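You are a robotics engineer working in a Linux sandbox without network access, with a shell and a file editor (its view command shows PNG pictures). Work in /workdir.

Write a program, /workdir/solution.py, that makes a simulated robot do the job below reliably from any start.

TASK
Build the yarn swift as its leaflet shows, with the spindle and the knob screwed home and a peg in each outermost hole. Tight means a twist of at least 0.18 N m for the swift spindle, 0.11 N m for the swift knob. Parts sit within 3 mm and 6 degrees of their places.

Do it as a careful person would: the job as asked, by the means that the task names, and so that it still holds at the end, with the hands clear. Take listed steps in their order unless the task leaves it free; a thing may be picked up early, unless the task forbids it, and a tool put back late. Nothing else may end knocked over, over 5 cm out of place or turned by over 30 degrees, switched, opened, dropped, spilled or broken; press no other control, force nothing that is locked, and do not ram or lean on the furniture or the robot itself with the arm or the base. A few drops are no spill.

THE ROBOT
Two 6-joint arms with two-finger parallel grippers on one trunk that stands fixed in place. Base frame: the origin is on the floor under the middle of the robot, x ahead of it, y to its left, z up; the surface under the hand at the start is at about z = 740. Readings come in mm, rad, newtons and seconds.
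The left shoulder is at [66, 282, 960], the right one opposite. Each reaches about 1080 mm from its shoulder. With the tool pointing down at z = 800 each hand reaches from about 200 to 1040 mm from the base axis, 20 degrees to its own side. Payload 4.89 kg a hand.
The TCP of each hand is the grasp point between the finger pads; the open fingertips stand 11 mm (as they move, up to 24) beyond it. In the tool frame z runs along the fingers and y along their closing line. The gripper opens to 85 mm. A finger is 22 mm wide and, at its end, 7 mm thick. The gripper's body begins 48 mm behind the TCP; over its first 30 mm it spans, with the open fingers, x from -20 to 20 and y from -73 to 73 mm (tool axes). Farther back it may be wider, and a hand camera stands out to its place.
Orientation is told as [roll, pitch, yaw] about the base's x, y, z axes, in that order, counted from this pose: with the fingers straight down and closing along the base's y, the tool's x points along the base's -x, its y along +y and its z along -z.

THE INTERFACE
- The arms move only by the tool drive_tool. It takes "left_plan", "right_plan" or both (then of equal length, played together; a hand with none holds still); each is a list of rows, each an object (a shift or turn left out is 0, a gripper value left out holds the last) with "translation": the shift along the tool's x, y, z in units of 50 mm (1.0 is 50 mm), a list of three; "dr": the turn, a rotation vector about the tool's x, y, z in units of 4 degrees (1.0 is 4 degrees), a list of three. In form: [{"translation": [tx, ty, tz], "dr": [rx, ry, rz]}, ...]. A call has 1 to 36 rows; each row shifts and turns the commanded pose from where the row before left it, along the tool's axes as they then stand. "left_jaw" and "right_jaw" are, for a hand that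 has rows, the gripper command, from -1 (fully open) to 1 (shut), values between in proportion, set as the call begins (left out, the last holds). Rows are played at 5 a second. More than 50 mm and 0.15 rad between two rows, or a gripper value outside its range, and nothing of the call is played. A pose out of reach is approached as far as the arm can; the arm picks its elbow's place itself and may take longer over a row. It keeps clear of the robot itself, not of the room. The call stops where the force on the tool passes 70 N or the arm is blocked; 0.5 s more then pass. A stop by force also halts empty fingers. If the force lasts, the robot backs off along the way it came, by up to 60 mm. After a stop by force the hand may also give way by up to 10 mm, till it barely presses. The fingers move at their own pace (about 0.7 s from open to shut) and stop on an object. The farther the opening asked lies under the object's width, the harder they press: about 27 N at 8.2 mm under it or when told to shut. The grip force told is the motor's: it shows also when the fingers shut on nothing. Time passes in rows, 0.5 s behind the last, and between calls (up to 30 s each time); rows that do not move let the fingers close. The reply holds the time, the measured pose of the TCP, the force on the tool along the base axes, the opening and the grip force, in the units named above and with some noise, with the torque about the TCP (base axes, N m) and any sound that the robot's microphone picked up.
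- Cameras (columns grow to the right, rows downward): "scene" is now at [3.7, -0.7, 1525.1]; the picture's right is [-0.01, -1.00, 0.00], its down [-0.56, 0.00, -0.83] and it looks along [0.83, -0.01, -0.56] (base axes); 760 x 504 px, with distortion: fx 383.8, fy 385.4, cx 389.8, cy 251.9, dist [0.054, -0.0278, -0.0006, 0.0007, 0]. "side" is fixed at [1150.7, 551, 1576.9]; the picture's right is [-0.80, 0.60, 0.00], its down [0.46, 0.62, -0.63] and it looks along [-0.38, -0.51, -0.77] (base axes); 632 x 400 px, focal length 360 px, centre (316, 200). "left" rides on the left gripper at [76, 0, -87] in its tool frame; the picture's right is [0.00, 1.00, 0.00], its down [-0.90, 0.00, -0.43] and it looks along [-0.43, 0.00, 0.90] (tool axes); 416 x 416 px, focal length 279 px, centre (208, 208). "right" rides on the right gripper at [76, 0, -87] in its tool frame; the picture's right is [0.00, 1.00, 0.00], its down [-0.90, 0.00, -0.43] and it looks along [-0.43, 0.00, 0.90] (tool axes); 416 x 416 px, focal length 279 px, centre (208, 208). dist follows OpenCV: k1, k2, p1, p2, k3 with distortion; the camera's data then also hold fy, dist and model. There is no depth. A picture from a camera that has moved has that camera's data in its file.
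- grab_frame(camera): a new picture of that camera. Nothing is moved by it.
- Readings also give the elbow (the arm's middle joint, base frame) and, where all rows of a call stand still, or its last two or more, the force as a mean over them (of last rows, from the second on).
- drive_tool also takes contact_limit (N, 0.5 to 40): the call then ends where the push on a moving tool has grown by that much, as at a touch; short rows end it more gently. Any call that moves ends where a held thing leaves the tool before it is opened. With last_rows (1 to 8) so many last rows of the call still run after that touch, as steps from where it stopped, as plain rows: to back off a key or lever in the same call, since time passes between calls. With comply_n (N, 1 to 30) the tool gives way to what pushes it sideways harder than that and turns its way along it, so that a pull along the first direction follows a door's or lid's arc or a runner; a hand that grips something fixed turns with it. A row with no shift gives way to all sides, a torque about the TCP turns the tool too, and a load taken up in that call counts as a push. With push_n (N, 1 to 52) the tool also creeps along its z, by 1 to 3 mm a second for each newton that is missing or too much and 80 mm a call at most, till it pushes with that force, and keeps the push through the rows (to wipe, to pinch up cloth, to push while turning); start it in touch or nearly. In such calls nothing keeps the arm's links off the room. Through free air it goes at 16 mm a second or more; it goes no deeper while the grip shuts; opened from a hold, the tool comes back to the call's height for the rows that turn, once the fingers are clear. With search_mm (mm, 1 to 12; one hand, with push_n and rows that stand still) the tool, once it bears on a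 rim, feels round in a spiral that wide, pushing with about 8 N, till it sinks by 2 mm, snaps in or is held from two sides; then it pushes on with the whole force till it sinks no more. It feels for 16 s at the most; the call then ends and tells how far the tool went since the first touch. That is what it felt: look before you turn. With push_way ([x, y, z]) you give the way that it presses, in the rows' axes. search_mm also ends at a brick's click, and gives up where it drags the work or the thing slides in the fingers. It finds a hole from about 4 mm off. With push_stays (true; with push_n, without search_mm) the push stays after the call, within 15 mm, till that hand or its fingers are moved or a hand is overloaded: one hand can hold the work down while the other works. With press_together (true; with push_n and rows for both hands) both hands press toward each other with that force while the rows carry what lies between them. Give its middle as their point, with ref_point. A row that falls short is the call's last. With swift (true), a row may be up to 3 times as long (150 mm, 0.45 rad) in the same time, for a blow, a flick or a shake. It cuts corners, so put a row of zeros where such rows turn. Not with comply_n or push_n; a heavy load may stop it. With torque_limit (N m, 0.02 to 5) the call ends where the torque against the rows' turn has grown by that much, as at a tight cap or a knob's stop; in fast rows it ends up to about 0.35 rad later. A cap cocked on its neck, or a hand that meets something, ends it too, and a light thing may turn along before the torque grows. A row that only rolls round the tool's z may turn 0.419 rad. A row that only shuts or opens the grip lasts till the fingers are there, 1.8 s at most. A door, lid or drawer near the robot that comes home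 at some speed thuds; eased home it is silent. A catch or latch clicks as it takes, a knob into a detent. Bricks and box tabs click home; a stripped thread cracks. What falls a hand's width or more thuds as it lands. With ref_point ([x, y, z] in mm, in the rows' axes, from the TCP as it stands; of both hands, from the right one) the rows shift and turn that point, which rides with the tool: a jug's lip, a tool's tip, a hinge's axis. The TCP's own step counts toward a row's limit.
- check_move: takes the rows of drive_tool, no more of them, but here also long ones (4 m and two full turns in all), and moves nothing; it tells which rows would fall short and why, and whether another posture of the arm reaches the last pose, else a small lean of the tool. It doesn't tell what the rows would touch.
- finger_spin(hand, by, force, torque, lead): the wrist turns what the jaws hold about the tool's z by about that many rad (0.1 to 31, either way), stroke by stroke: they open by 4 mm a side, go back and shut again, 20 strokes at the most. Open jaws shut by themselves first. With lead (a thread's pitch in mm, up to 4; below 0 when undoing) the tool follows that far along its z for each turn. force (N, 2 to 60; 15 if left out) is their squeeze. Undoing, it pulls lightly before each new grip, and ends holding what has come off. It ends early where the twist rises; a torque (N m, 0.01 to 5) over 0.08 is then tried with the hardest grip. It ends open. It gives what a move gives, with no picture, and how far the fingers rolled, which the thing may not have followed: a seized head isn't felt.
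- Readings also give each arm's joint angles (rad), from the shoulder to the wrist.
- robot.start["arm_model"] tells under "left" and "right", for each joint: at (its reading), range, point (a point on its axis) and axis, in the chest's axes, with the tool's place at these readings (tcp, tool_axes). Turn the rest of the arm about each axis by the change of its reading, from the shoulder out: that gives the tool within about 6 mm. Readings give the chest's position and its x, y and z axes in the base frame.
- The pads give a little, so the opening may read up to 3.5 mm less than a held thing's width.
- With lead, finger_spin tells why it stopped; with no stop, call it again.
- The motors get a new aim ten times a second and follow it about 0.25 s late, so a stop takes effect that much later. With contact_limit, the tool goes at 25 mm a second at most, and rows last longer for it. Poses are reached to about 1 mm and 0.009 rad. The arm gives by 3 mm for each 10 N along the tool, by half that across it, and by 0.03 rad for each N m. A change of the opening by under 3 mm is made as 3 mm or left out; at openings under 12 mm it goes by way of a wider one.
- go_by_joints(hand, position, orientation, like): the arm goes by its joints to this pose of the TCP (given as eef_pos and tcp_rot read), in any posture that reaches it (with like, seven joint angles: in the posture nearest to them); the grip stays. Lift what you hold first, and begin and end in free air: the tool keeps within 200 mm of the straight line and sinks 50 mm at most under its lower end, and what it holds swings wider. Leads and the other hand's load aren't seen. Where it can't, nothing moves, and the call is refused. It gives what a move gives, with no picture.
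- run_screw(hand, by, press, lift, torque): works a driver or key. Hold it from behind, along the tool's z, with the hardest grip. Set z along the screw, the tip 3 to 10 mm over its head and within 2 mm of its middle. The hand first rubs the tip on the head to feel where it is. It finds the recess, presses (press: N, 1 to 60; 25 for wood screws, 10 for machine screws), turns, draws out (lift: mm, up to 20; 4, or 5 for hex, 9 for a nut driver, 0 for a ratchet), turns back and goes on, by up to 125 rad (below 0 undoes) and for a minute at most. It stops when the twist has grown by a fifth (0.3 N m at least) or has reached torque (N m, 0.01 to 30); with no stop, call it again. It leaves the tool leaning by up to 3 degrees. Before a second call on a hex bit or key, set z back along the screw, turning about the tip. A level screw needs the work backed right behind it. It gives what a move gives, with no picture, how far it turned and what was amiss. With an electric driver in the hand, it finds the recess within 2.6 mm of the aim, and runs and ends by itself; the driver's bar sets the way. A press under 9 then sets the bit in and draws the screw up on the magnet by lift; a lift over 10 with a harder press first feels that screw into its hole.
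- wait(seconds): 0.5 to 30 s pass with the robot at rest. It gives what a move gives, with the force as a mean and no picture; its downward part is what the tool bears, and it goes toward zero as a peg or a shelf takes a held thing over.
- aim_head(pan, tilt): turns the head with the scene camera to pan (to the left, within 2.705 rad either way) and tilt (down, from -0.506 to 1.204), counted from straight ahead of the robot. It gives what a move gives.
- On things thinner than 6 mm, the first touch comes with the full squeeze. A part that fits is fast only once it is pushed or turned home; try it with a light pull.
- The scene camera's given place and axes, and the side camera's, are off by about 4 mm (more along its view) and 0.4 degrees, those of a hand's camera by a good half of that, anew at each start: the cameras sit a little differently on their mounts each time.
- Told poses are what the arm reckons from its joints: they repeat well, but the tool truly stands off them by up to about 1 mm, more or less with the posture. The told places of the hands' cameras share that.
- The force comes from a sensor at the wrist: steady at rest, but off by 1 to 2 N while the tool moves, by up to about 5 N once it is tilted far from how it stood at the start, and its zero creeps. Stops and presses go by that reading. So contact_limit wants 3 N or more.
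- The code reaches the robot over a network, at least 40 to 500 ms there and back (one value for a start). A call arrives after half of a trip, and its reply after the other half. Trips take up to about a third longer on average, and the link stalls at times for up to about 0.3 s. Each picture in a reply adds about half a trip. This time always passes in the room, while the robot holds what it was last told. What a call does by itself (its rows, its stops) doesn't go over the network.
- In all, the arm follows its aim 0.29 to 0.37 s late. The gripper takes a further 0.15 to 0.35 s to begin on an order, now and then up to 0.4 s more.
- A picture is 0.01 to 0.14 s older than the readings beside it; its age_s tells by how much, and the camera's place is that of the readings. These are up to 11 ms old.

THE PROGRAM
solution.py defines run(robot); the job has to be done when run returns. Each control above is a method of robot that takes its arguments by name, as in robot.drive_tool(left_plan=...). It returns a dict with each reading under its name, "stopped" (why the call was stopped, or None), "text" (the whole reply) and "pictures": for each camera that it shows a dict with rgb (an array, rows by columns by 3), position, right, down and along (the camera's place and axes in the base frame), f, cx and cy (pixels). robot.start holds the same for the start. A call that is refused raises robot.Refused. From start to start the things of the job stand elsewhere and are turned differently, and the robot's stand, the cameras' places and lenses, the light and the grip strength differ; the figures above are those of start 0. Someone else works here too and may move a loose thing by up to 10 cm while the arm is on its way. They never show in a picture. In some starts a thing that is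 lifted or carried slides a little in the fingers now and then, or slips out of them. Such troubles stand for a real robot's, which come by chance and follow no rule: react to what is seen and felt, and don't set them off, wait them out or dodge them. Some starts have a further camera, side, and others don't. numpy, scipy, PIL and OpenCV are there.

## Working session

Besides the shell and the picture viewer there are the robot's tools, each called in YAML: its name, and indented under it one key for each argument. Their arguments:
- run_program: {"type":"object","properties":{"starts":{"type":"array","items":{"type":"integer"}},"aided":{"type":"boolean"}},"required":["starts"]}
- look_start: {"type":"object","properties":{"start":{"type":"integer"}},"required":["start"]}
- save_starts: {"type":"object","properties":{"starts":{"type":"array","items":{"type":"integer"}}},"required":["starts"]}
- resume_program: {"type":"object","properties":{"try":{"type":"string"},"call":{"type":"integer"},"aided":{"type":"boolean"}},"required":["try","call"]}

Start 0 reads:
time: 0.0
left_eef_pos: [637.5, 311.5, 1051.5]
left_tcp_rot: [0.0, -0.002, -0.002]
left_wrist_force: [0.0, 0.0, 0.0]
left_wrist_torque: [0.0, 0.0, 0.0]
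left_finger_gap: 85.1
left_gripper_force: 0.0
left_joint angles: [-0.045, 0.209, 0.0, 1.573, 1.784, 1.571, -0.045]
left_elbow: [148.9, 417.0, 1376.0]
right_eef_pos: [667.6, -375.7, 1049.0]
right_tcp_rot: [-0.002, -0.002, 0.0]
right_wrist_force: [0.0, 0.0, 0.0]
right_wrist_torque: [0.0, 0.0, 0.0]
right_finger_gap: 85.1
right_gripper_force: 0.1
right_joint angles: [-0.148, 0.262, 0.0, 1.513, 1.777, 1.573, -0.148]
right_elbow: [170.1, -429.0, 1370.3]
chest position: [0.1, 0.0, 960.0]
chest axes: [[1.0, 0.0, 0.0], [0.0, 1.0, 0.0], [0.0, 0.0, 1.0]]
head pan, tilt: [-0.009, 0.59]
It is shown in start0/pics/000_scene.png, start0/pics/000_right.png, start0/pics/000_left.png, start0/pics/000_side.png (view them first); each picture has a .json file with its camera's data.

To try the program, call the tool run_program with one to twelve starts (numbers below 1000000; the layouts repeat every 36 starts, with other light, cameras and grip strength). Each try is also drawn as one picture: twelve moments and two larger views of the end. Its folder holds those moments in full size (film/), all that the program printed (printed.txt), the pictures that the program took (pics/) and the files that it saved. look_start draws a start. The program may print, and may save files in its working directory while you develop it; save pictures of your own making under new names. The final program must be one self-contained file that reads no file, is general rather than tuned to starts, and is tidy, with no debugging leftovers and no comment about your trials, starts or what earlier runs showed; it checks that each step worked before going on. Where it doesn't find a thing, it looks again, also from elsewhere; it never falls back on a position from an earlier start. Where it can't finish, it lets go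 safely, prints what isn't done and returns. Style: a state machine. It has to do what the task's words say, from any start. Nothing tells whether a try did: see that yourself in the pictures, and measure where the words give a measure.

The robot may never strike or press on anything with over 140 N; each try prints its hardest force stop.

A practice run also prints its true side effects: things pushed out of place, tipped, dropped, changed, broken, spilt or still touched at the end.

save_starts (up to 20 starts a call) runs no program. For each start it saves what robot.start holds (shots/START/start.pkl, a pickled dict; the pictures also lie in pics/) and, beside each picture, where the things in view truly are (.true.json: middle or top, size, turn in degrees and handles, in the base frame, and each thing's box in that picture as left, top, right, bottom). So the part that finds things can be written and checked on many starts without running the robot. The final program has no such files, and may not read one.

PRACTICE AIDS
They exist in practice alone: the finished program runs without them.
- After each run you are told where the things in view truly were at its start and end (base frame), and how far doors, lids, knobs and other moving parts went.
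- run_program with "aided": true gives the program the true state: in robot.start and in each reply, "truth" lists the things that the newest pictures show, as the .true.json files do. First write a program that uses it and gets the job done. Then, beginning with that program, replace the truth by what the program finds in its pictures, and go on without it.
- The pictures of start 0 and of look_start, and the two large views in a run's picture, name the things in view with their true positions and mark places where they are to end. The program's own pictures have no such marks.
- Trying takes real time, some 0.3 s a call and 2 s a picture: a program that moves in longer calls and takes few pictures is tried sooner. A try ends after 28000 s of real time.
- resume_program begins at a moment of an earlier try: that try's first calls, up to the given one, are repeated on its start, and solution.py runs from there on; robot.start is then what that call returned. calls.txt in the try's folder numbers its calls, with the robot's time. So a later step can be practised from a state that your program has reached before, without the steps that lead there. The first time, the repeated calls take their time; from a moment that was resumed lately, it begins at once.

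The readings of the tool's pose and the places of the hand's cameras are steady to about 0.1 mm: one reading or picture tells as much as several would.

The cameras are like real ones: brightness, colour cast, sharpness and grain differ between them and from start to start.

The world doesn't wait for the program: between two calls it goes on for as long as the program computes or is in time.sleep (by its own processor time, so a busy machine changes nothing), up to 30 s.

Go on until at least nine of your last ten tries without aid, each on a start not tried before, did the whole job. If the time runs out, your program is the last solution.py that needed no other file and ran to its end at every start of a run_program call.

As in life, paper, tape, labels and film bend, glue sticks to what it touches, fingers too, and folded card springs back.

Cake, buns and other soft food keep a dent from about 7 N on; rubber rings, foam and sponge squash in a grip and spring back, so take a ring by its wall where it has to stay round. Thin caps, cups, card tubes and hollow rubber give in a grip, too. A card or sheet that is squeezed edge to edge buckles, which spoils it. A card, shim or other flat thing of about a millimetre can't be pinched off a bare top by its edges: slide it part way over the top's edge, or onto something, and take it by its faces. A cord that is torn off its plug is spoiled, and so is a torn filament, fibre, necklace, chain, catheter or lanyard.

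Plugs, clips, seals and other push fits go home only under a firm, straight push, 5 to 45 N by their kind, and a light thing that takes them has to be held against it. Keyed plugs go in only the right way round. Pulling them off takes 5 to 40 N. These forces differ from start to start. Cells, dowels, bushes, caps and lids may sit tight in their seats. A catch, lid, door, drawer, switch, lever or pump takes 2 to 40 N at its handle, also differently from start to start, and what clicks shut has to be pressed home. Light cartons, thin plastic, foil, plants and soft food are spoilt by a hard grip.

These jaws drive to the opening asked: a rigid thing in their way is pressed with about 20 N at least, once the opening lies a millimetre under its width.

```bash
cd /workdir; ls -laR . | head -60; for f in start0/pics/*.json; do echo $f; cat $f; echo; done; nproc; free -g; python3 -V
```

```text
.:
total 16
drwxr-xr-x  4 agent agent 4096 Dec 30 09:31 .
drwxr-xr-x 22 root  root  4096 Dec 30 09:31 ..
drwxr-xr-x  2 agent agent 4096 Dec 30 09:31 pics
drwxr-xr-x  3 agent agent 4096 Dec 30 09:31 start0

./pics:
total 8
drwxr-xr-x 2 agent agent 4096 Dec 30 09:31 .
drwxr-xr-x 4 agent agent 4096 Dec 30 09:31 ..

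./start0:
total 12
drwxr-xr-x 3 agent agent 4096 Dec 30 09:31 .
drwxr-xr-x 4 agent agent 4096 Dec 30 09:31 ..
drwxr-xr-x 2 agent agent 4096 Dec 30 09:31 pics

./start0/pics:
total 1352
drwxr-xr-x 2 agent agent   4096 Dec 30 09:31 .
drwxr-xr-x 3 agent agent   4096 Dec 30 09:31 ..
-rw-r--r-- 1 agent agent    190 Jan  1  1970 000_left.json
-rw-r--r-- 1 agent agent 243505 Jan  1  1970 000_left.png
-rw-r--r-- 1 agent agent    194 Jan  1  1970 000_right.json
-rw-r--r-- 1 agent agent 227668 Jan  1  1970 000_right.png
-rw-r--r-- 1 agent agent    269 Jan  1  1970 000_scene.json
-rw-r--r-- 1 agent agent 454231 Jan  1  1970 000_scene.png
-rw-r--r-- 1 agent agent    196 Jan  1  1970 000_side.json
-rw-r--r-- 1 agent agent 427565 Jan  1  1970 000_side.png
start0/pics/000_left.json
{"position": [562.5, 310.8, 1138.9], "right": [0.0004, 1.0, 0.0002], "down": [0.9029, -0.0005, 0.4298], "along": [0.4298, 0.0, -0.9029], "f": 279.2, "cx": 208.0, "cy": 208.0, "age_s": 0.033}
start0/pics/000_right.json
{"position": [591.9, -374.9, 1136.0], "right": [-0.0004, 1.0, -0.0013], "down": [0.9024, 0.001, 0.4309], "along": [0.4309, -0.001, -0.9024], "f": 279.2, "cx": 208.0, "cy": 208.0, "age_s": 0.039}
start0/pics/000_scene.json
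{"position": [3.7, -0.7, 1525.1], "right": [-0.0079, -1.0, 0.0], "down": [-0.5558, 0.0044, -0.8313], "along": [0.8313, -0.0066, -0.5558], "f": 383.8, "cx": 389.8, "cy": 251.9, "fy": 385.4, "dist": [0.054, -0.0278, -0.0006, 0.0007, 0], "model": "radial", "age_s": 0.039}
start0/pics/000_side.json
{"position": [1150.7, 551.0, 1576.9], "right": [-0.8013, 0.5983, 0.0], "down": [0.463, 0.6201, -0.6334], "along": [-0.3789, -0.5075, -0.7739], "f": 360.2, "cx": 316.0, "cy": 200.0, "age_s": 0.127}
2
               total        used        free      shared  buff/cache   available
Mem:               3           0           3           0           0           3
Swap:              0           0           0
Python 3.13.15
```

View /workdir/start0/pics/000_scene.png

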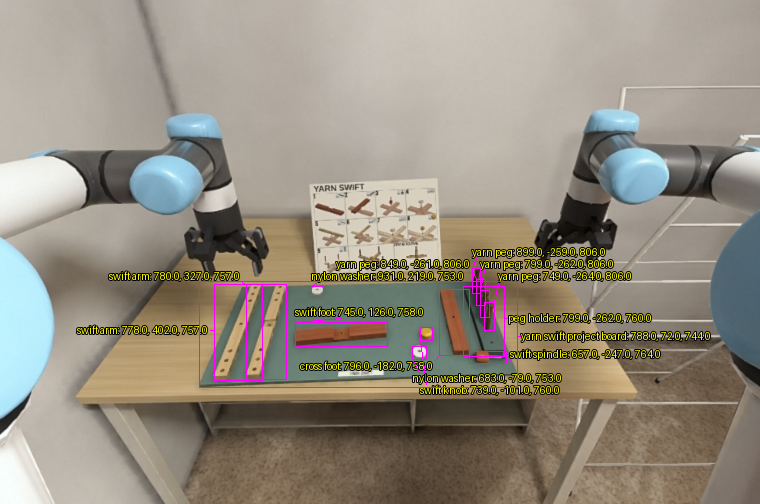

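View /workdir/start0/pics/000_right.png

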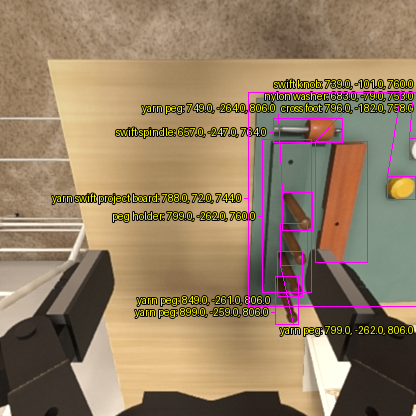

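View /workdir/start0/pics/000_left.png

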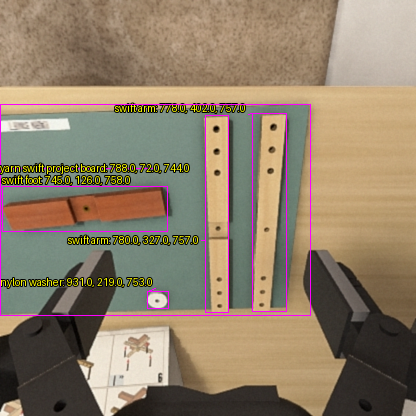

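View /workdir/start0/pics/000_side.png

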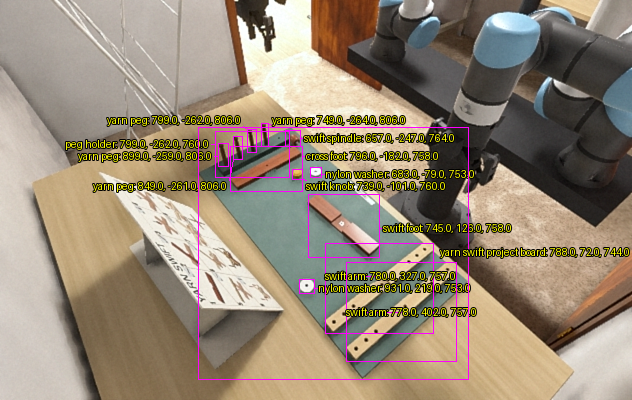

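save_starts:
  starts: [0,1,2,3,4,5,6,7,8,9,10,11,12,13,14,15,16,17,18,19]

```text
shots/0: start.pkl, pics/000_scene.true.json, pics/000_right.true.json, pics/000_left.true.json, pics/000_side.true.json
shots/1: start.pkl, pics/000_scene.true.json, pics/000_right.true.json, pics/000_left.true.json, pics/000_side.true.json
shots/2: start.pkl, pics/000_scene.true.json, pics/000_right.true.json, pics/000_left.true.json, pics/000_side.true.json
shots/3: start.pkl, pics/000_scene.true.json, pics/000_right.true.json, pics/000_left.true.json, pics/000_side.true.json
shots/4: start.pkl, pics/000_scene.true.json, pics/000_right.true.json, pics/000_left.true.json, pics/000_side.true.json
shots/5: start.pkl, pics/000_scene.true.json, pics/000_right.true.json, pics/000_left.true.json, pics/000_side.true.json
shots/6: start.pkl, pics/000_scene.true.json, pics/000_right.true.json, pics/000_left.true.json, pics/000_side.true.json
shots/7: start.pkl, pics/000_scene.true.json, pics/000_right.true.json, pics/000_left.true.json, pics/000_side.true.json
shots/8: start.pkl, pics/000_scene.true.json, pics/000_right.true.json, pics/000_left.true.json, pics/000_side.true.json
shots/9: start.pkl, pics/000_scene.true.json, pics/000_right.true.json, pics/000_left.true.json, pics/000_side.true.json
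shots/10: start.pkl, pics/000_scene.true.json, pics/000_right.true.json, pics/000_left.true.json, pics/000_side.true.json
shots/11: start.pkl, pics/000_scene.true.json, pics/000_right.true.json, pics/000_left.true.json, pics/000_side.true.json
shots/12: start.pkl, pics/000_scene.true.json, pics/000_right.true.json, pics/000_left.true.json, pics/000_side.true.json
shots/13: start.pkl, pics/000_scene.true.json, pics/000_right.true.json, pics/000_left.true.json, pics/000_side.true.json
shots/14: start.pkl, pics/000_scene.true.json, pics/000_right.true.json, pics/000_left.true.json, pics/000_side.true.json
shots/15: start.pkl, pics/000_scene.true.json, pics/000_right.true.json, pics/000_left.true.json, pics/000_side.true.json
shots/16: start.pkl, pics/000_scene.true.json, pics/000_right.true.json, pics/000_left.true.json, pics/000_side.true.json
shots/17: start.pkl, pics/000_scene.true.json, pics/000_right.true.json, pics/000_left.true.json, pics/000_side.true.json
shots/18: start.pkl, pics/000_scene.true.json, pics/000_right.true.json, pics/000_left.true.json, pics/000_side.true.json
shots/19: start.pkl, pics/000_scene.true.json, pics/000_right.true.json, pics/000_left.true.json, pics/000_side.true.json
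```

```bash
cd /workdir; ls -R shots | head -40; cat shots/0/pics/*scene*.true.json; python3 -c "
import pickle
d=pickle.load(open('shots/0/start.pkl','rb'))
for k,v in d.items():
    if k!='pictures': print(k,repr(v))
print({c:{k:(v if k!='rgb' else v.shape) for k,v in p.items()} for c,p in d['pictures'].items()})
"
```

```text
shots:
0
1
10
11
12
13
14
15
16
17
18
19
2
3
4
5
6
7
8
9

shots/0:
pics
start.pkl

shots/0/pics:
000_left.json
000_left.png
000_left.true.json
000_right.json
000_right.png
000_right.true.json
000_scene.json
000_scene.png
000_scene.true.json
000_side.json
000_side.png
000_side.true.json

{"time_s": 0.0, "things": [{"name": "swift foot", "centre": [745.0, 126.0, 758.0], "size": [240.0, 40.0, 18.0], "yaw": -84.0, "tilt": 0, "foot_top_z": [749.0, 767.0], "box": [295, 322, 387, 346]}, {"name": "cross foot", "centre": [796.0, -182.0, 758.0], "size": [240.0, 40.0, 18.0], "yaw": 2.0, "tilt": 180, "foot_top_z": [749.0, 767.0], "box": [439, 289, 469, 355]}, {"name": "nylon washer", "centre": [683.0, -79.0, 753.0], "size": [36.0, 36.0, 8.0], "yaw": -90.0, "tilt": 0, "foot_top_z": [749.0, 757.0], "box": [412, 346, 426, 359]}, {"name": "nylon washer", "centre": [931.0, 219.0, 753.0], "size": [36.0, 36.0, 8.0], "yaw": 18.0, "tilt": 0, "foot_top_z": [749.0, 757.0], "box": [311, 286, 323, 295]}, {"name": "swift arm", "centre": [780.0, 327.0, 757.0], "size": [340.0, 30.0, 16.0], "yaw": 2.0, "tilt": 0, "foot_top_z": [749.0, 765.0], "box": [246, 284, 286, 379]}, {"name": "swift arm", "centre": [778.0, 402.0, 757.0], "size": [340.0, 30.0, 16.0], "yaw": 2.0, "tilt": 180, "foot_top_z": [749.0, 765.0], "box": [214, 284, 262, 380]}, {"name": "yarn peg", "centre": [749.0, -264.0, 806.0], "size": [14.0, 14.0, 99.0], "yaw": -88.0, "tilt": 0, "foot_top_z": [757.0, 856.0],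 "box": [484, 302, 494, 330]}, {"name": "yarn peg", "centre": [799.0, -262.0, 806.0], "size": [14.0, 14.0, 99.0], "yaw": -88.0, "tilt": 0, "foot_top_z": [757.0, 856.0], "box": [480, 290, 489, 317]}, {"name": "yarn peg", "centre": [849.0, -261.0, 806.0], "size": [14.0, 14.0, 99.0], "yaw": -88.0, "tilt": 0, "foot_top_z": [757.0, 856.0], "box": [476, 279, 485, 305]}, {"name": "yarn peg", "centre": [899.0, -259.0, 806.0], "size": [14.0, 14.0, 99.0], "yaw": -88.0, "tilt": 0, "foot_top_z": [757.0, 856.0], "box": [472, 268, 480, 293]}, {"name": "swift spindle", "centre": [657.0, -247.0, 764.0], "size": [30.0, 30.0, 89.0], "yaw": -91.0, "tilt": 90, "foot_top_z": [749.0, 779.0], "box": [469, 351, 506, 363]}, {"name": "swift knob", "centre": [739.0, -101.0, 760.0], "size": [32.0, 32.0, 22.0], "yaw": -76.0, "tilt": 0, "foot_top_z": [749.0, 771.0], "box": [420, 327, 432, 340]}, {"name": "peg holder", "centre": [799.0, -262.0, 760.0], "size": [48.0, 250.0, 22.0], "yaw": -88.0, "tilt": 0, "foot_top_z": [749.0, 771.0], "box": [463, 286, 504, 356]}, {"name": "yarn swift project board", "centre": [788.0, 72.0, 744.0], "size": [760.0, 360.0, 9.0], "yaw": -88.0, "tilt": 0, "foot_top_z": [740.0, 749.0], "box": [199, 281, 517, 387]}]}stopped None
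text 'time: 0.0\nleft_eef_pos: [637.5, 311.5, 1051.5]\nleft_tcp_rot: [0.0, -0.002, -0.002]\nleft_wrist_force: [0.0, 0.0, 0.0]\nleft_wrist_torque: [0.0, 0.0, 0.0]\nleft_finger_gap: 85.1\nleft_gripper_force: 0.0\nleft_joint angles: [-0.045, 0.209, 0.0, 1.573, 1.784, 1.571, -0.045]\nleft_elbow: [148.9, 417.0, 1376.0]\nright_eef_pos: [667.6, -375.7, 1049.0]\nright_tcp_rot: [-0.002, -0.002, 0.0]\nright_wrist_force: [0.0, 0.0, 0.0]\nright_wrist_torque: [0.0, 0.0, 0.0]\nright_finger_gap: 85.1\nright_gripper_force: 0.1\nright_joint angles: [-0.148, 0.262, 0.0, 1.513, 1.777, 1.573, -0.148]\nright_elbow: [170.1, -429.0, 1370.3]\nchest position: [0.1, 0.0, 960.0]\nchest axes: [[1.0, 0.0, 0.0], [0.0, 1.0, 0.0], [0.0, 0.0, 1.0]]\nhead pan, tilt: [-0.009, 0.59]'
time 0.0
left_eef_pos [637.5, 311.5, 1051.5]
left_tcp_rot [0.0, -0.002, -0.002]
left_wrist_force [0.0, 0.0, 0.0]
left_wrist_torque [0.0, 0.0, 0.0]
left_finger_gap 85.1
left_gripper_force 0.0
left_joint angles [-0.045, 0.209, 0.0, 1.573, 1.784, 1.571, -0.045]
left_elbow [148.9, 417.0, 1376.0]
right_eef_pos [667.6, -375.7, 1049.0]
right_tcp_rot [-0.002, -0.002, 0.0]
right_wrist_force [0.0, 0.0, 0.0]
right_wrist_torque [0.0, 0.0, 0.0]
right_finger_gap 85.1
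right_gripper_force 0.1
right_joint angles [-0.148, 0.262, 0.0, 1.513, 1.777, 1.573, -0.148]
right_elbow [170.1, -429.0, 1370.3]
chest position [0.1, 0.0, 960.0]
chest axes [[1.0, 0.0, 0.0], [0.0, 1.0, 0.0], [0.0, 0.0, 1.0]]
head pan, tilt [-0.009, 0.59]
arm_model {'left': {'at': [-0.04451, 0.21031, 0.0, 1.57202, 1.7832, 1.57062, -0.04555], 'range': [[-2.96706, 2.96706], [-1.65806, 1.95477], [0.0, 0.0], [0.03491, 2.86234], [-1.15192, 4.76475], [-2.96706, 2.96706], [-3.05433, 3.05433]], 'point': [[60.0, 420.0, 0.0], [66.1, 282.1, 0.0], [66.1, 282.1, 0.0], [148.9, 416.9, 415.6], [531.8, 434.0, 333.3], [537.5, 307.1, 333.3], [637.4, 311.6, 233.4]], 'axis': [[0.0, 0.0, -1.0], [-0.0445, 0.999, 0.0], [0.0, 0.0, 0.0], [-0.0445, 0.999, 0.0], [0.0445, -0.999, 0.0], [0.999, 0.0445, 0.0009], [-0.0009, 0.0002, 1.0]], 'slides': [False, False, False, False, False, False, False], 'tcp': [637.6, 311.5, 91.4], 'tool_axes': [[-1.0, 0.001, -0.0009], [0.001, 1.0, -0.0002], [0.0009, -0.0002, -1.0]]}, 'right': {'at': [-0.148, 0.26197, 0.0, 1.51337, 1.77744, 1.57237, -0.14783], 'range': [[-2.96706, 2.96706], [-1.65806, 1.95477], [0.0, 0.0], [0.03491, 2.86234], [-1.15192, 4.76475], [-2.96706, 2.96706], [-3.05433, 3.05433]], 'point': [[60.0, -420.0, 0.0], [80.4, -283.5, 0.0], [80.4, -283.5, 0.0], [169.9, -429.3, 410.5], [549.5, -485.9, 330.9], [568.3, -360.3, 330.9], [667.4, -375.2, 231.1]], 'axis': [[0.0, 0.0, 1.0], [0.1475, 0.9891, 0.0], [0.0, 0.0, 0.0], [0.1475, 0.9891, 0.0], [-0.1475, -0.9891, 0.0], [-0.9891, 0.1475, -0.0021], [0.0019, -0.0018, -1.0]], 'slides': [False, False, False, False, False, False, False], 'tcp': [667.6, -375.5, 89.0], 'tool_axes': [[-1.0, 0.0003, -0.0019], [0.0003, 1.0, -0.0018], [0.0019, -0.0018, -1.0]]}}
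{'scene': {'position': array([ 3.7000e+00, -7.0000e-01,  1.5251e+03]), 'right': array([-0.0079, -1.    ,  0.    ]), 'down': array([-0.5558,  0.0044, -0.8313]), 'along': array([ 0.8313, -0.0066, -0.5558]), 'f': 383.8, 'cx': 389.8, 'cy': 251.9, 'fy': 385.4, 'dist': array([ 0.054 , -0.0278, -0.0006,  0.0007,  0.    ]), 'model': 'radial', 'age_s': 0.039, 'rgb': (504, 760, 3)}, 'right': {'position': array([ 591.9, -374.9, 1136. ]), 'right': array([-4.0e-04,  1.0e+00, -1.3e-03]), 'down': array([0.9024, 0.001 , 0.4309]), 'along': array([ 0.4309, -0.001 , -0.9024]), 'f': 279.2, 'cx': 208.0, 'cy': 208.0, 'age_s': 0.039, 'rgb': (416, 416, 3)}, 'left': {'position': array([ 562.5,  310.8, 1138.9]), 'right': array([4.e-04, 1.e+00, 2.e-04]), 'down': array([ 9.029e-01, -5.000e-04,  4.298e-01]), 'along': array([ 0.4298,  0.    , -0.9029]), 'f': 279.2, 'cx': 208.0, 'cy': 208.0, 'age_s': 0.033, 'rgb': (416, 416, 3)}, 'side': {'position': array([1150.7,  551. , 1576.9]), 'right': array([-0.8013,  0.5983,  0.    ]), 'down': array([ 0.463 ,  0.6201, -0.6334]), 'along': array([-0.3789, -0.5075, -0.7739]), 'f': 360.2, 'cx': 316.0, 'cy': 200.0, 'age_s': 0.127, 'rgb': (400, 632, 3)}}
```

save_starts:
  starts: [20,21,22,23,24,25,26,27,28,29,30,31,32,33,34,35]

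```text
shots/20: start.pkl, pics/000_scene.true.json, pics/000_right.true.json, pics/000_left.true.json, pics/000_side.true.json
shots/21: start.pkl, pics/000_scene.true.json, pics/000_right.true.json, pics/000_left.true.json, pics/000_side.true.json
shots/22: start.pkl, pics/000_scene.true.json, pics/000_right.true.json, pics/000_left.true.json, pics/000_side.true.json
shots/23: start.pkl, pics/000_scene.true.json, pics/000_right.true.json, pics/000_left.true.json, pics/000_side.true.json
shots/24: start.pkl, pics/000_scene.true.json, pics/000_right.true.json, pics/000_left.true.json, pics/000_side.true.json
shots/25: start.pkl, pics/000_scene.true.json, pics/000_right.true.json, pics/000_left.true.json, pics/000_side.true.json
shots/26: start.pkl, pics/000_scene.true.json, pics/000_right.true.json, pics/000_left.true.json, pics/000_side.true.json
shots/27: start.pkl, pics/000_scene.true.json, pics/000_right.true.json, pics/000_left.true.json, pics/000_side.true.json
shots/28: start.pkl, pics/000_scene.true.json, pics/000_right.true.json, pics/000_left.true.json, pics/000_side.true.json
shots/29: start.pkl, pics/000_scene.true.json, pics/000_right.true.json, pics/000_left.true.json, pics/000_side.true.json
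shots/30: start.pkl, pics/000_scene.true.json, pics/000_right.true.json, pics/000_left.true.json, pics/000_side.true.json
shots/31: start.pkl, pics/000_scene.true.json, pics/000_right.true.json, pics/000_left.true.json, pics/000_side.true.json
shots/32: start.pkl, pics/000_scene.true.json, pics/000_right.true.json, pics/000_left.true.json, pics/000_side.true.json
shots/33: start.pkl, pics/000_scene.true.json, pics/000_right.true.json, pics/000_left.true.json, pics/000_side.true.json
shots/34: start.pkl, pics/000_scene.true.json, pics/000_right.true.json, pics/000_left.true.json, pics/000_side.true.json
shots/35: start.pkl, pics/000_scene.true.json, pics/000_right.true.json, pics/000_left.true.json, pics/000_side.true.json
```

```bash
cd /workdir; mkdir -p dev view; cat > dev/sheet.py <<'E'
import pickle, numpy as np, cv2, sys
def load(s): return pickle.load(open(f'/workdir/shots/{s}/start.pkl','rb'))
if __name__=='__main__':
    for b in range(3):
        ims=[]
        for s in range(b*12,b*12+12):
            try: d=load(s)
            except Exception: continue
            im=d['pictures']['scene']['rgb'][140:440,130:630].copy()
            cv2.putText(im,str(s),(5,20),0,0.7,(255,0,0),2)
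            ims.append(im)
        while len(ims)%3: ims.append(np.zeros_like(ims[0]))
        if ims: cv2.imwrite(f'/workdir/view/sheet{b}.png',np.vstack([np.hstack(ims[i:i+3]) for i in range(0,len(ims),3)])[:,:,::-1])
E
python3 dev/sheet.py; python3 -c "
import sys; sys.path.insert(0,'dev')
from sheet import *
im=load(0)['pictures']['scene']['rgb'][170:290,300:450]
cv2.imwrite('view/leaf0.png',cv2.resize(im,None,fx=7,fy=7,interpolation=cv2.INTER_CUBIC)[:,:,::-1])"
```

```text
(no output)
```

View /workdir/view/sheet0.png

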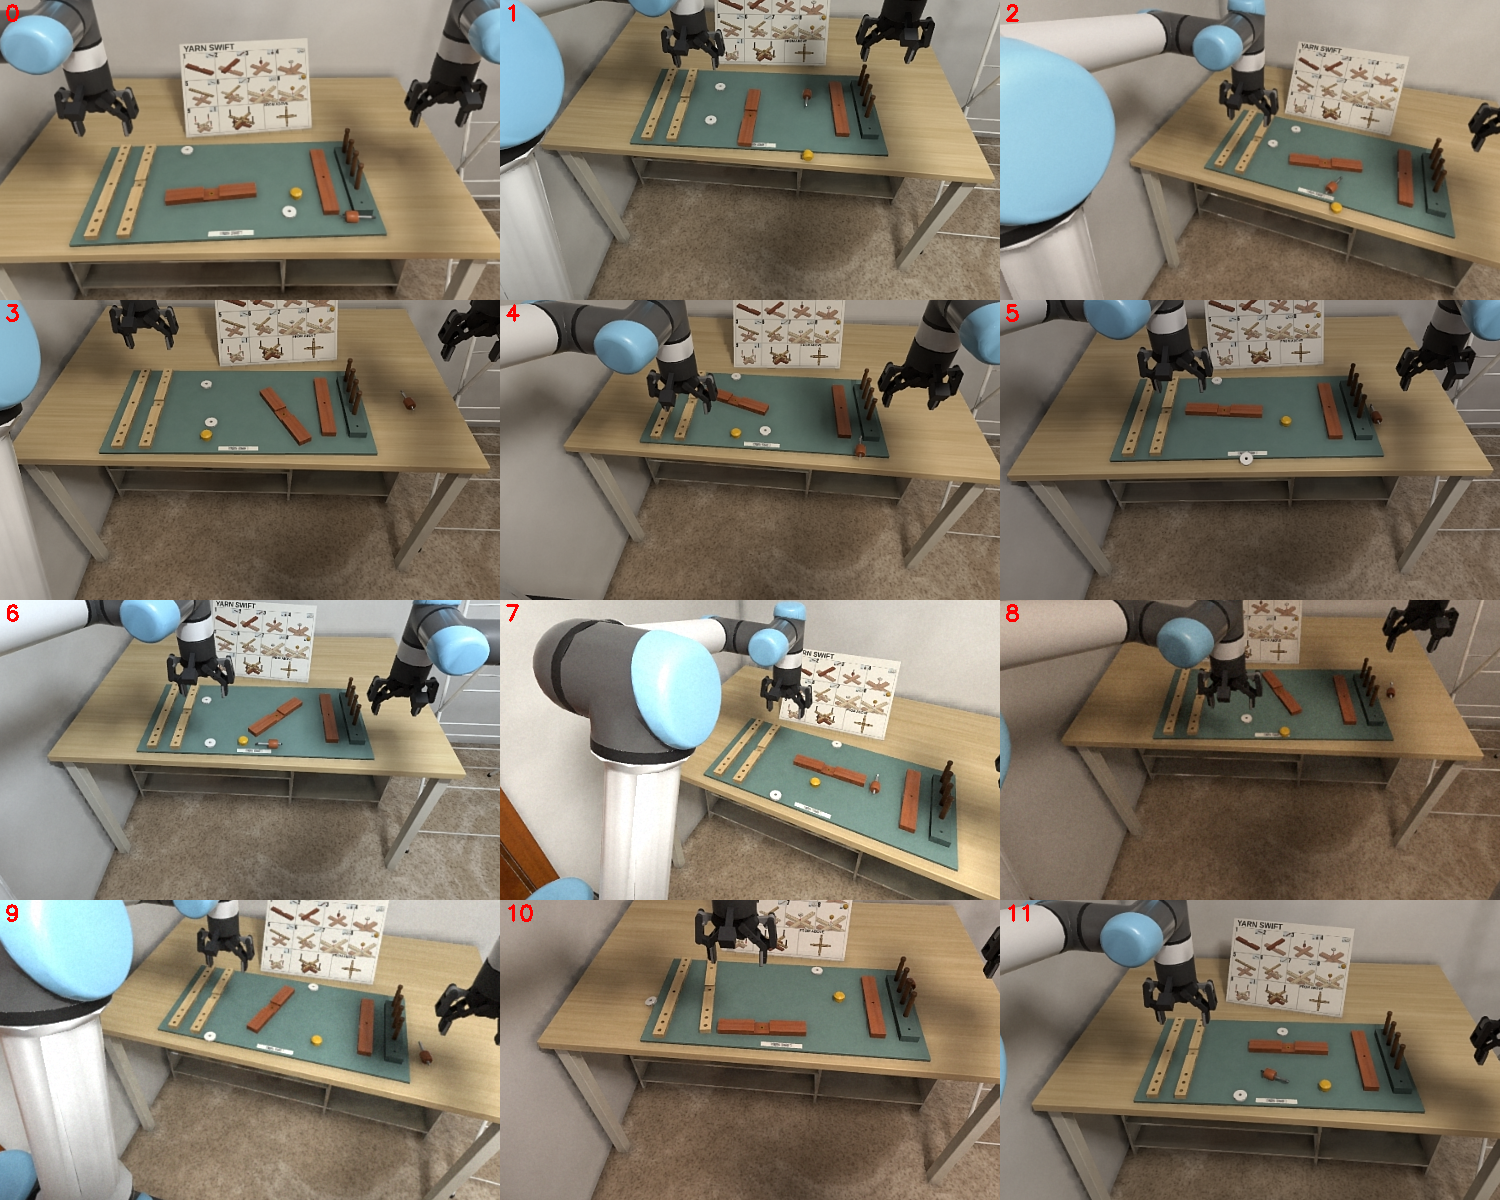

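View /workdir/view/leaf0.png

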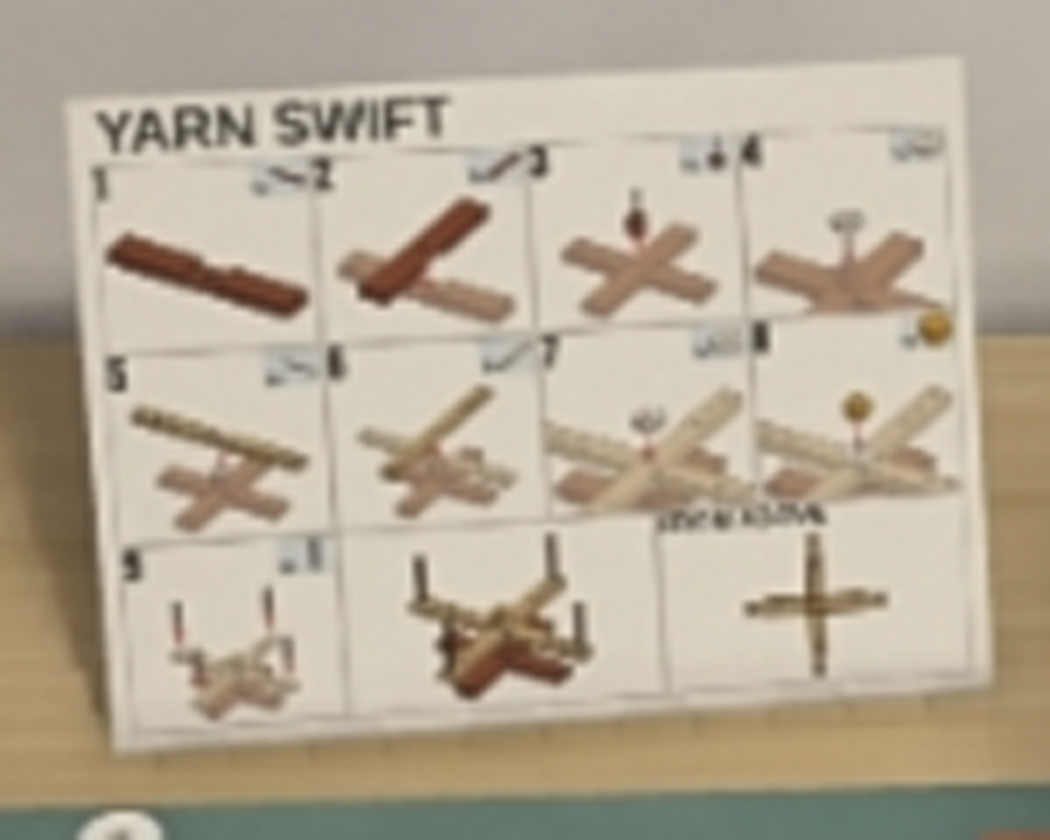

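```bash
cd /workdir; cat > dev/tab.py <<'E'
import json,glob,numpy as np,pickle
def truth(s):
    T={}
    for f in glob.glob(f'/workdir/shots/{s}/pics/*.true.json'):
        for t in json.load(open(f))['things']:
            T[(t['name'],tuple(t['centre']))]=t
    return list(T.values())
if __name__=='__main__':
  for s in range(36):
    T=truth(s); d=pickle.load(open(f'/workdir/shots/{s}/start.pkl','rb'))
    b=[t for t in T if 'board' in t['name']][0]
    print(s,'board',b['centre'],b['yaw'],b['size'],'cams',len(d['pictures']),'L',np.round(d['left_eef_pos']).astype(int),'R',np.round(d['right_eef_pos']).astype(int))
    print('    ',' | '.join(f"{t['name'].split()[-1][:4] if t['name']!='cross foot' else 'X'} {int(t['centre'][0])},{int(t['centre'][1])},{int(t['centre'][2])} y{int(t['yaw'])} t{t['tilt']}" for t in sorted(T,key=lambda t:t['name']) if 'board' not in t['name'] and t['name']!='yarn peg'))
  print({(t['name'],tuple(t['size'])) for s in range(36) for t in truth(s)})
E
python3 dev/tab.py
```

```text
0 board [788.0, 72.0, 744.0] -88.0 [760.0, 360.0, 9.0] cams 4 L [ 638  312 1052] R [ 668 -376 1049]
     X 796,-182,758 y2 t180 | wash 683,-79,753 y-90 t0 | wash 931,219,753 y18 t0 | hold 799,-262,760 y-88 t0 | arm 780,327,757 y2 t0 | arm 778,402,757 y2 t180 | foot 745,126,758 y-84 t0 | knob 739,-101,760 y-76 t0 | spin 657,-247,764 y-91 t90
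1 board [789.0, 80.0, 744.0] -88.0 [760.0, 360.0, 9.0] cams 4 L [ 653  229 1012] R [ 634 -215 1076]
     X 799,-175,758 y2 t180 | wash 705,230,753 y-24 t0 | wash 867,229,753 y-180 t0 | hold 802,-255,760 y-88 t0 | arm 780,334,757 y2 t0 | arm 778,409,757 y2 t180 | foot 732,108,758 y179 t0 | knob 594,-75,755 y-84 t90 | spin 830,-73,764 y176 t90
2 board [846.0, 72.0, 744.0] -91.0 [760.0, 360.0, 9.0] cams 4 L [ 603  261 1046] R [ 619 -278 1087]
     X 843,-183,758 y-1 t180 | wash 856,266,753 y119 t0 | wash 965,206,753 y-112 t0 | hold 841,-263,760 y-91 t0 | arm 850,327,757 y-1 t0 | arm 851,402,757 y-1 t180 | foot 815,69,758 y100 t0 | knob 645,8,751 y-107 t0 | spin 720,26,764 y-24 t90
3 board [781.0, 88.0, 744.0] -89.0 [760.0, 360.0, 9.0] cams 4 L [ 714  293 1019] R [ 602 -402 1076]
     X 786,-167,758 y1 t180 | wash 708,171,753 y-12 t0 | wash 879,209,753 y18 t0 | hold 788,-247,760 y-89 t0 | arm 777,343,757 y1 t0 | arm 775,418,757 y1 t180 | foot 743,-43,758 y29 t0 | knob 650,176,760 y-86 t0 | spin 816,-426,755 y-80 t90
4 board [794.0, 64.0, 744.0] -89.0 [760.0, 360.0, 9.0] cams 4 L [ 514  224 1001] R [ 533 -264 1038]
     X 798,-191,758 y1 t180 | wash 682,55,753 y-48 t0 | wash 949,188,753 y172 t0 | hold 799,-271,760 y-89 t0 | arm 790,319,757 y1 t0 | arm 789,394,757 y1 t180 | foot 811,170,758 y-109 t0 | knob 655,145,760 y-10 t0 | spin 635,-234,764 y-7 t90
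5 board [797.0, 31.0, 744.0] -90.0 [760.0, 360.0, 9.0] cams 4 L [ 589  166 1026] R [ 615 -381 1002]
     X 799,-224,758 y0 t180 | wash 610,32,750 y150 t22 | wash 953,141,753 y14 t0 | hold 800,-304,760 y-90 t0 | arm 795,286,757 y0 t0 | arm 794,361,757 y0 t180 | foot 800,105,758 y-94 t0 | knob 743,-86,760 y-33 t0 | spin 778,-363,755 y93 t90
6 board [838.0, 63.0, 744.0] -89.0 [760.0, 360.0, 9.0] cams 4 L [ 573  167 1061] R [ 600 -294 1001]
     X 841,-192,758 y1 t180 | wash 694,208,753 y-35 t0 | wash 912,260,753 y19 t0 | hold 841,-272,760 y-89 t0 | arm 835,318,757 y1 t0 | arm 834,393,757 y1 t180 | foot 833,-8,758 y137 t0 | knob 701,99,760 y-91 t0 | spin 691,15,764 y90 t90
7 board [785.0, 170.0, 744.0] -90.0 [760.0, 360.0, 9.0] cams 4 L [ 702  301 1017] R [ 563 -232 1077]
     X 785,-85,758 y0 t180 | wash 620,290,753 y-169 t0 | wash 942,180,753 y64 t0 | hold 785,-165,760 y-90 t0 | arm 785,425,757 y0 t0 | arm 785,500,757 y0 t180 | foot 795,170,758 y-90 t0 | knob 716,193,760 y-47 t0 | spin 792,18,764 y1 t90
8 board [836.0, 9.0, 744.0] -88.0 [760.0, 360.0, 9.0] cams 4 L [551 104 991] R [ 668 -318 1083]
     X 845,-246,758 y2 t180 | wash 734,90,753 y160 t0 | wash 892,160,753 y117 t0 | hold 848,-326,760 y-88 t0 | arm 826,264,757 y2 t0 | arm 823,339,757 y2 t180 | foot 872,-23,758 y-153 t0 | knob 672,-36,760 y-145 t0 | spin 900,-422,754 y-106 t90
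9 board [796.0, 151.0, 744.0] -90.0 [760.0, 360.0, 9.0] cams 4 L [670 298 997] R [ 506 -241 1056]
     X 797,-104,758 y0 t180 | wash 622,354,753 y95 t0 | wash 947,85,753 y-75 t0 | hold 797,-184,760 y-90 t0 | arm 795,406,757 y0 t0 | arm 795,481,757 y0 t180 | foot 796,201,758 y-18 t0 | knob 685,35,760 y58 t0 | spin 728,-271,755 y-77 t90
10 board [784.0, 16.0, 744.0] -89.0 [760.0, 360.0, 9.0] cams 4 L [ 550  107 1077] R [ 599 -426 1040]
     X 787,-239,758 y1 t180 | wash 749,409,749 y95 t17 | wash 934,-83,753 y-23 t0 | hold 787,-319,760 y-89 t0 | arm 808,244,757 y-173 t0 | arm 781,346,757 y1 t180 | foot 668,71,758 y93 t0 | knob 807,-145,760 y55 t0 | spin 897,-360,764 y1 t90
11 board [836.0, 26.0, 744.0] -88.0 [760.0, 360.0, 9.0] cams 4 L [ 625  223 1043] R [ 585 -423 1010]
     X 844,-229,758 y2 t180 | wash 678,118,753 y82 t0 | wash 955,13,753 y-35 t0 | hold 846,-309,760 y-88 t0 | arm 829,281,757 y2 t0 | arm 827,356,757 y2 t180 | foot 876,-6,758 y-89 t0 | knob 722,-108,760 y-171 t0 | spin 745,30,764 y-115 t90
12 board [839.0, 114.0, 744.0] -89.0 [760.0, 360.0, 9.0] cams 4 L [ 604  276 1009] R [ 688 -254 1017]
     X 843,-140,758 y0 t180 | wash 681,356,753 y149 t0 | wash 937,171,753 y-54 t0 | hold 844,-221,760 y-89 t0 | arm 777,123,757 y93 t0 | arm 835,444,757 y1 t180 | foot 849,114,758 y-89 t0 | knob 638,-147,755 y81 t90 | spin 743,-166,782 y35 t44
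13 board [780.0, 272.0, 744.0] -89.0 [760.0, 360.0, 9.0] cams 4 L [ 574  234 1060] R [ 668 -175  998]
     X 786,17,758 y1 t180 | wash 765,460,753 y-163 t0 | wash 954,139,753 y-53 t0 | hold 787,-63,760 y-89 t0 | arm 775,527,757 y1 t0 | arm 773,602,757 y1 t180 | foot 801,169,758 y153 t0 | knob 736,331,760 y11 t0 | spin 587,198,754 y123 t90
14 board [796.0, 157.0, 744.0] -90.0 [760.0, 360.0, 9.0] cams 4 L [ 607  326 1077] R [ 716 -328 1014]
     X 797,-98,758 y0 t180 | wash 626,125,753 y-37 t0 | wash 952,312,753 y-79 t0 | hold 798,-178,760 y-90 t0 | arm 795,412,757 y0 t0 | arm 794,487,757 y0 t180 | foot 698,112,758 y-88 t0 | knob 617,68,760 y-81 t0 | spin 626,-174,764 y-152 t90
15 board [849.0, 67.0, 744.0] -90.0 [760.0, 360.0, 9.0] cams 4 L [ 592  217 1031] R [ 673 -320  992]
     X 850,-188,758 y0 t180 | wash 659,55,750 y-13 t19 | wash 953,17,753 y76 t0 | hold 851,-268,760 y-90 t0 | arm 816,315,757 y175 t0 | arm 847,397,757 y0 t180 | foot 784,127,758 y172 t0 | knob 744,17,760 y-116 t0 | spin 923,-331,754 y-79 t90
16 board [835.0, 149.0, 744.0] -90.0 [760.0, 360.0, 9.0] cams 4 L [ 589  319 1034] R [ 536 -166 1097]
     X 833,-106,758 y0 t180 | wash 679,225,753 y150 t0 | wash 884,216,753 y-103 t0 | arm 836,404,757 y0 t0 | arm 836,479,757 y0 t180 | foot 859,106,758 y-174 t0 | knob 810,25,760 y-62 t0 | spin 725,-56,767 y93 t83
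17 board [792.0, -3.0, 744.0] -90.0 [760.0, 360.0, 9.0] cams 4 L [ 531  180 1007] R [ 637 -442 1024]
     X 791,-258,758 y0 t180 | wash 658,127,753 y178 t0 | wash 942,-58,753 y-102 t0 | hold 791,-338,760 y-90 t0 | arm 802,267,757 y-175 t0 | arm 792,327,757 y0 t180 | foot 803,49,758 y116 t0 | knob 600,-39,752 y-99 t5 | spin 681,-103,764 y62 t90
18 board [842.0, -12.0, 744.0] -89.0 [760.0, 360.0, 9.0] cams 4 L [ 556   73 1052] R [ 557 -453 1015]
     X 844,-267,758 y1 t180 | wash 736,96,753 y-163 t0 | wash 969,-64,753 y15 t0 | hold 845,-347,760 y-89 t0 | arm 839,243,757 y1 t0 | arm 839,318,757 y1 t180 | foot 803,-116,758 y-53 t0 | knob 680,-167,760 y-175 t0 | spin 648,-398,755 y54 t90
19 board [790.0, 123.0, 744.0] -91.0 [760.0, 360.0, 9.0] cams 4 L [ 531  179 1063] R [ 682 -409 1010]
     X 784,-132,758 y-1 t180 | wash 652,223,753 y-155 t0 | wash 876,181,753 y121 t0 | hold 782,-212,760 y-91 t0 | arm 795,378,757 y-1 t0 | arm 797,453,757 y-1 t180 | foot 603,-19,757 y-90 t24 | knob 630,153,760 y96 t0 | spin 776,-75,764 y-96 t90
20 board [830.0, 111.0, 744.0] -89.0 [760.0, 360.0, 9.0] cams 4 L [ 537  162 1042] R [ 653 -335 1044]
     X 837,-144,758 y1 t180 | wash 656,101,753 y30 t0 | wash 907,230,753 y-112 t0 | hold 839,-224,760 y-89 t0 | arm 824,366,757 y1 t0 | arm 822,441,757 y1 t180 | foot 809,93,758 y95 t0 | knob 760,264,760 y34 t0 | spin 881,-69,764 y-67 t90
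21 board [785.0, 170.0, 744.0] -90.0 [760.0, 360.0, 9.0] cams 4 L [ 529  269 1023] R [ 525 -196 1050]
     X 785,-85,758 y0 t180 | wash 666,8,753 y-42 t0 | wash 938,310,753 y-132 t0 | hold 785,-165,760 y-90 t0 | arm 775,417,757 y-174 t0 | arm 785,500,757 y0 t180 | foot 789,121,758 y171 t0 | knob 736,262,760 y-38 t0 | spin 680,-269,755 y59 t90
22 board [794.0, 186.0, 744.0] -89.0 [760.0, 360.0, 9.0] cams 4 L [ 608  374 1078] R [ 540 -149 1096]
     X 799,-69,758 y1 t180 | wash 716,326,753 y-17 t0 | wash 877,117,753 y135 t0 | hold 800,-149,760 y-89 t0 | arm 789,441,757 y1 t0 | arm 787,516,757 y1 t180 | foot 818,232,758 y-6 t0 | knob 624,-107,760 y163 t0 | spin 779,14,764 y-149 t90
23 board [837.0, 62.0, 744.0] -91.0 [760.0, 360.0, 9.0] cams 4 L [ 548  120 1046] R [ 605 -278 1056]
     X 835,-193,758 y-1 t180 | wash 751,152,753 y52 t0 | wash 946,-14,753 y-159 t0 | hold 834,-273,760 y-91 t0 | arm 876,341,757 y177 t0 | arm 840,392,757 y-1 t180 | foot 787,34,758 y21 t0 | knob 803,-89,760 y61 t0 | spin 816,-312,763 y-78 t90
24 board [785.0, 168.0, 744.0] -91.0 [760.0, 360.0, 9.0] cams 4 L [ 620  326 1046] R [ 626 -291 1061]
     X 782,-87,758 y-1 t180 | wash 659,165,753 y-63 t0 | wash 860,250,753 y-139 t0 | hold 781,-167,760 y-91 t0 | arm 788,423,757 y-1 t0 | arm 788,498,757 y-1 t180 | foot 826,100,758 y-41 t0 | knob 678,62,760 y19 t0 | spin 917,-219,754 y-18 t90
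25 board [790.0, 31.0, 744.0] -89.0 [760.0, 360.0, 9.0] cams 4 L [ 555   78 1048] R [ 515 -397 1024]
     X 795,-224,758 y1 t180 | wash 733,418,750 y-66 t20 | wash 925,-72,753 y-97 t0 | hold 797,-304,760 y-89 t0 | arm 785,286,757 y1 t0 | arm 783,361,757 y1 t180 | foot 705,-45,758 y-169 t0 | knob 819,55,760 y-163 t0 | spin 773,-153,764 y158 t90
26 board [836.0, -14.0, 744.0] -89.0 [760.0, 360.0, 9.0] cams 4 L [ 549  112 1049] R [ 556 -416 1081]
     X 839,-268,758 y1 t180 | wash 693,23,753 y61 t0 | wash 893,97,753 y45 t0 | hold 840,-348,760 y-89 t0 | arm 833,241,757 y1 t0 | arm 832,316,757 y1 t180 | foot 876,-44,758 y151 t0 | knob 749,112,760 y-125 t0 | spin 689,-258,764 y-80 t90Traceback (most recent call last):
  File "/workdir/dev/tab.py", line 11, in <module>
    b=[t for t in T if 'board' in t['name']][0]
      ~~~~~~~~~~~~~~~~~~~~~~~~~~~~~~~~~~~~~~^^^
IndexError: list index out of range
```

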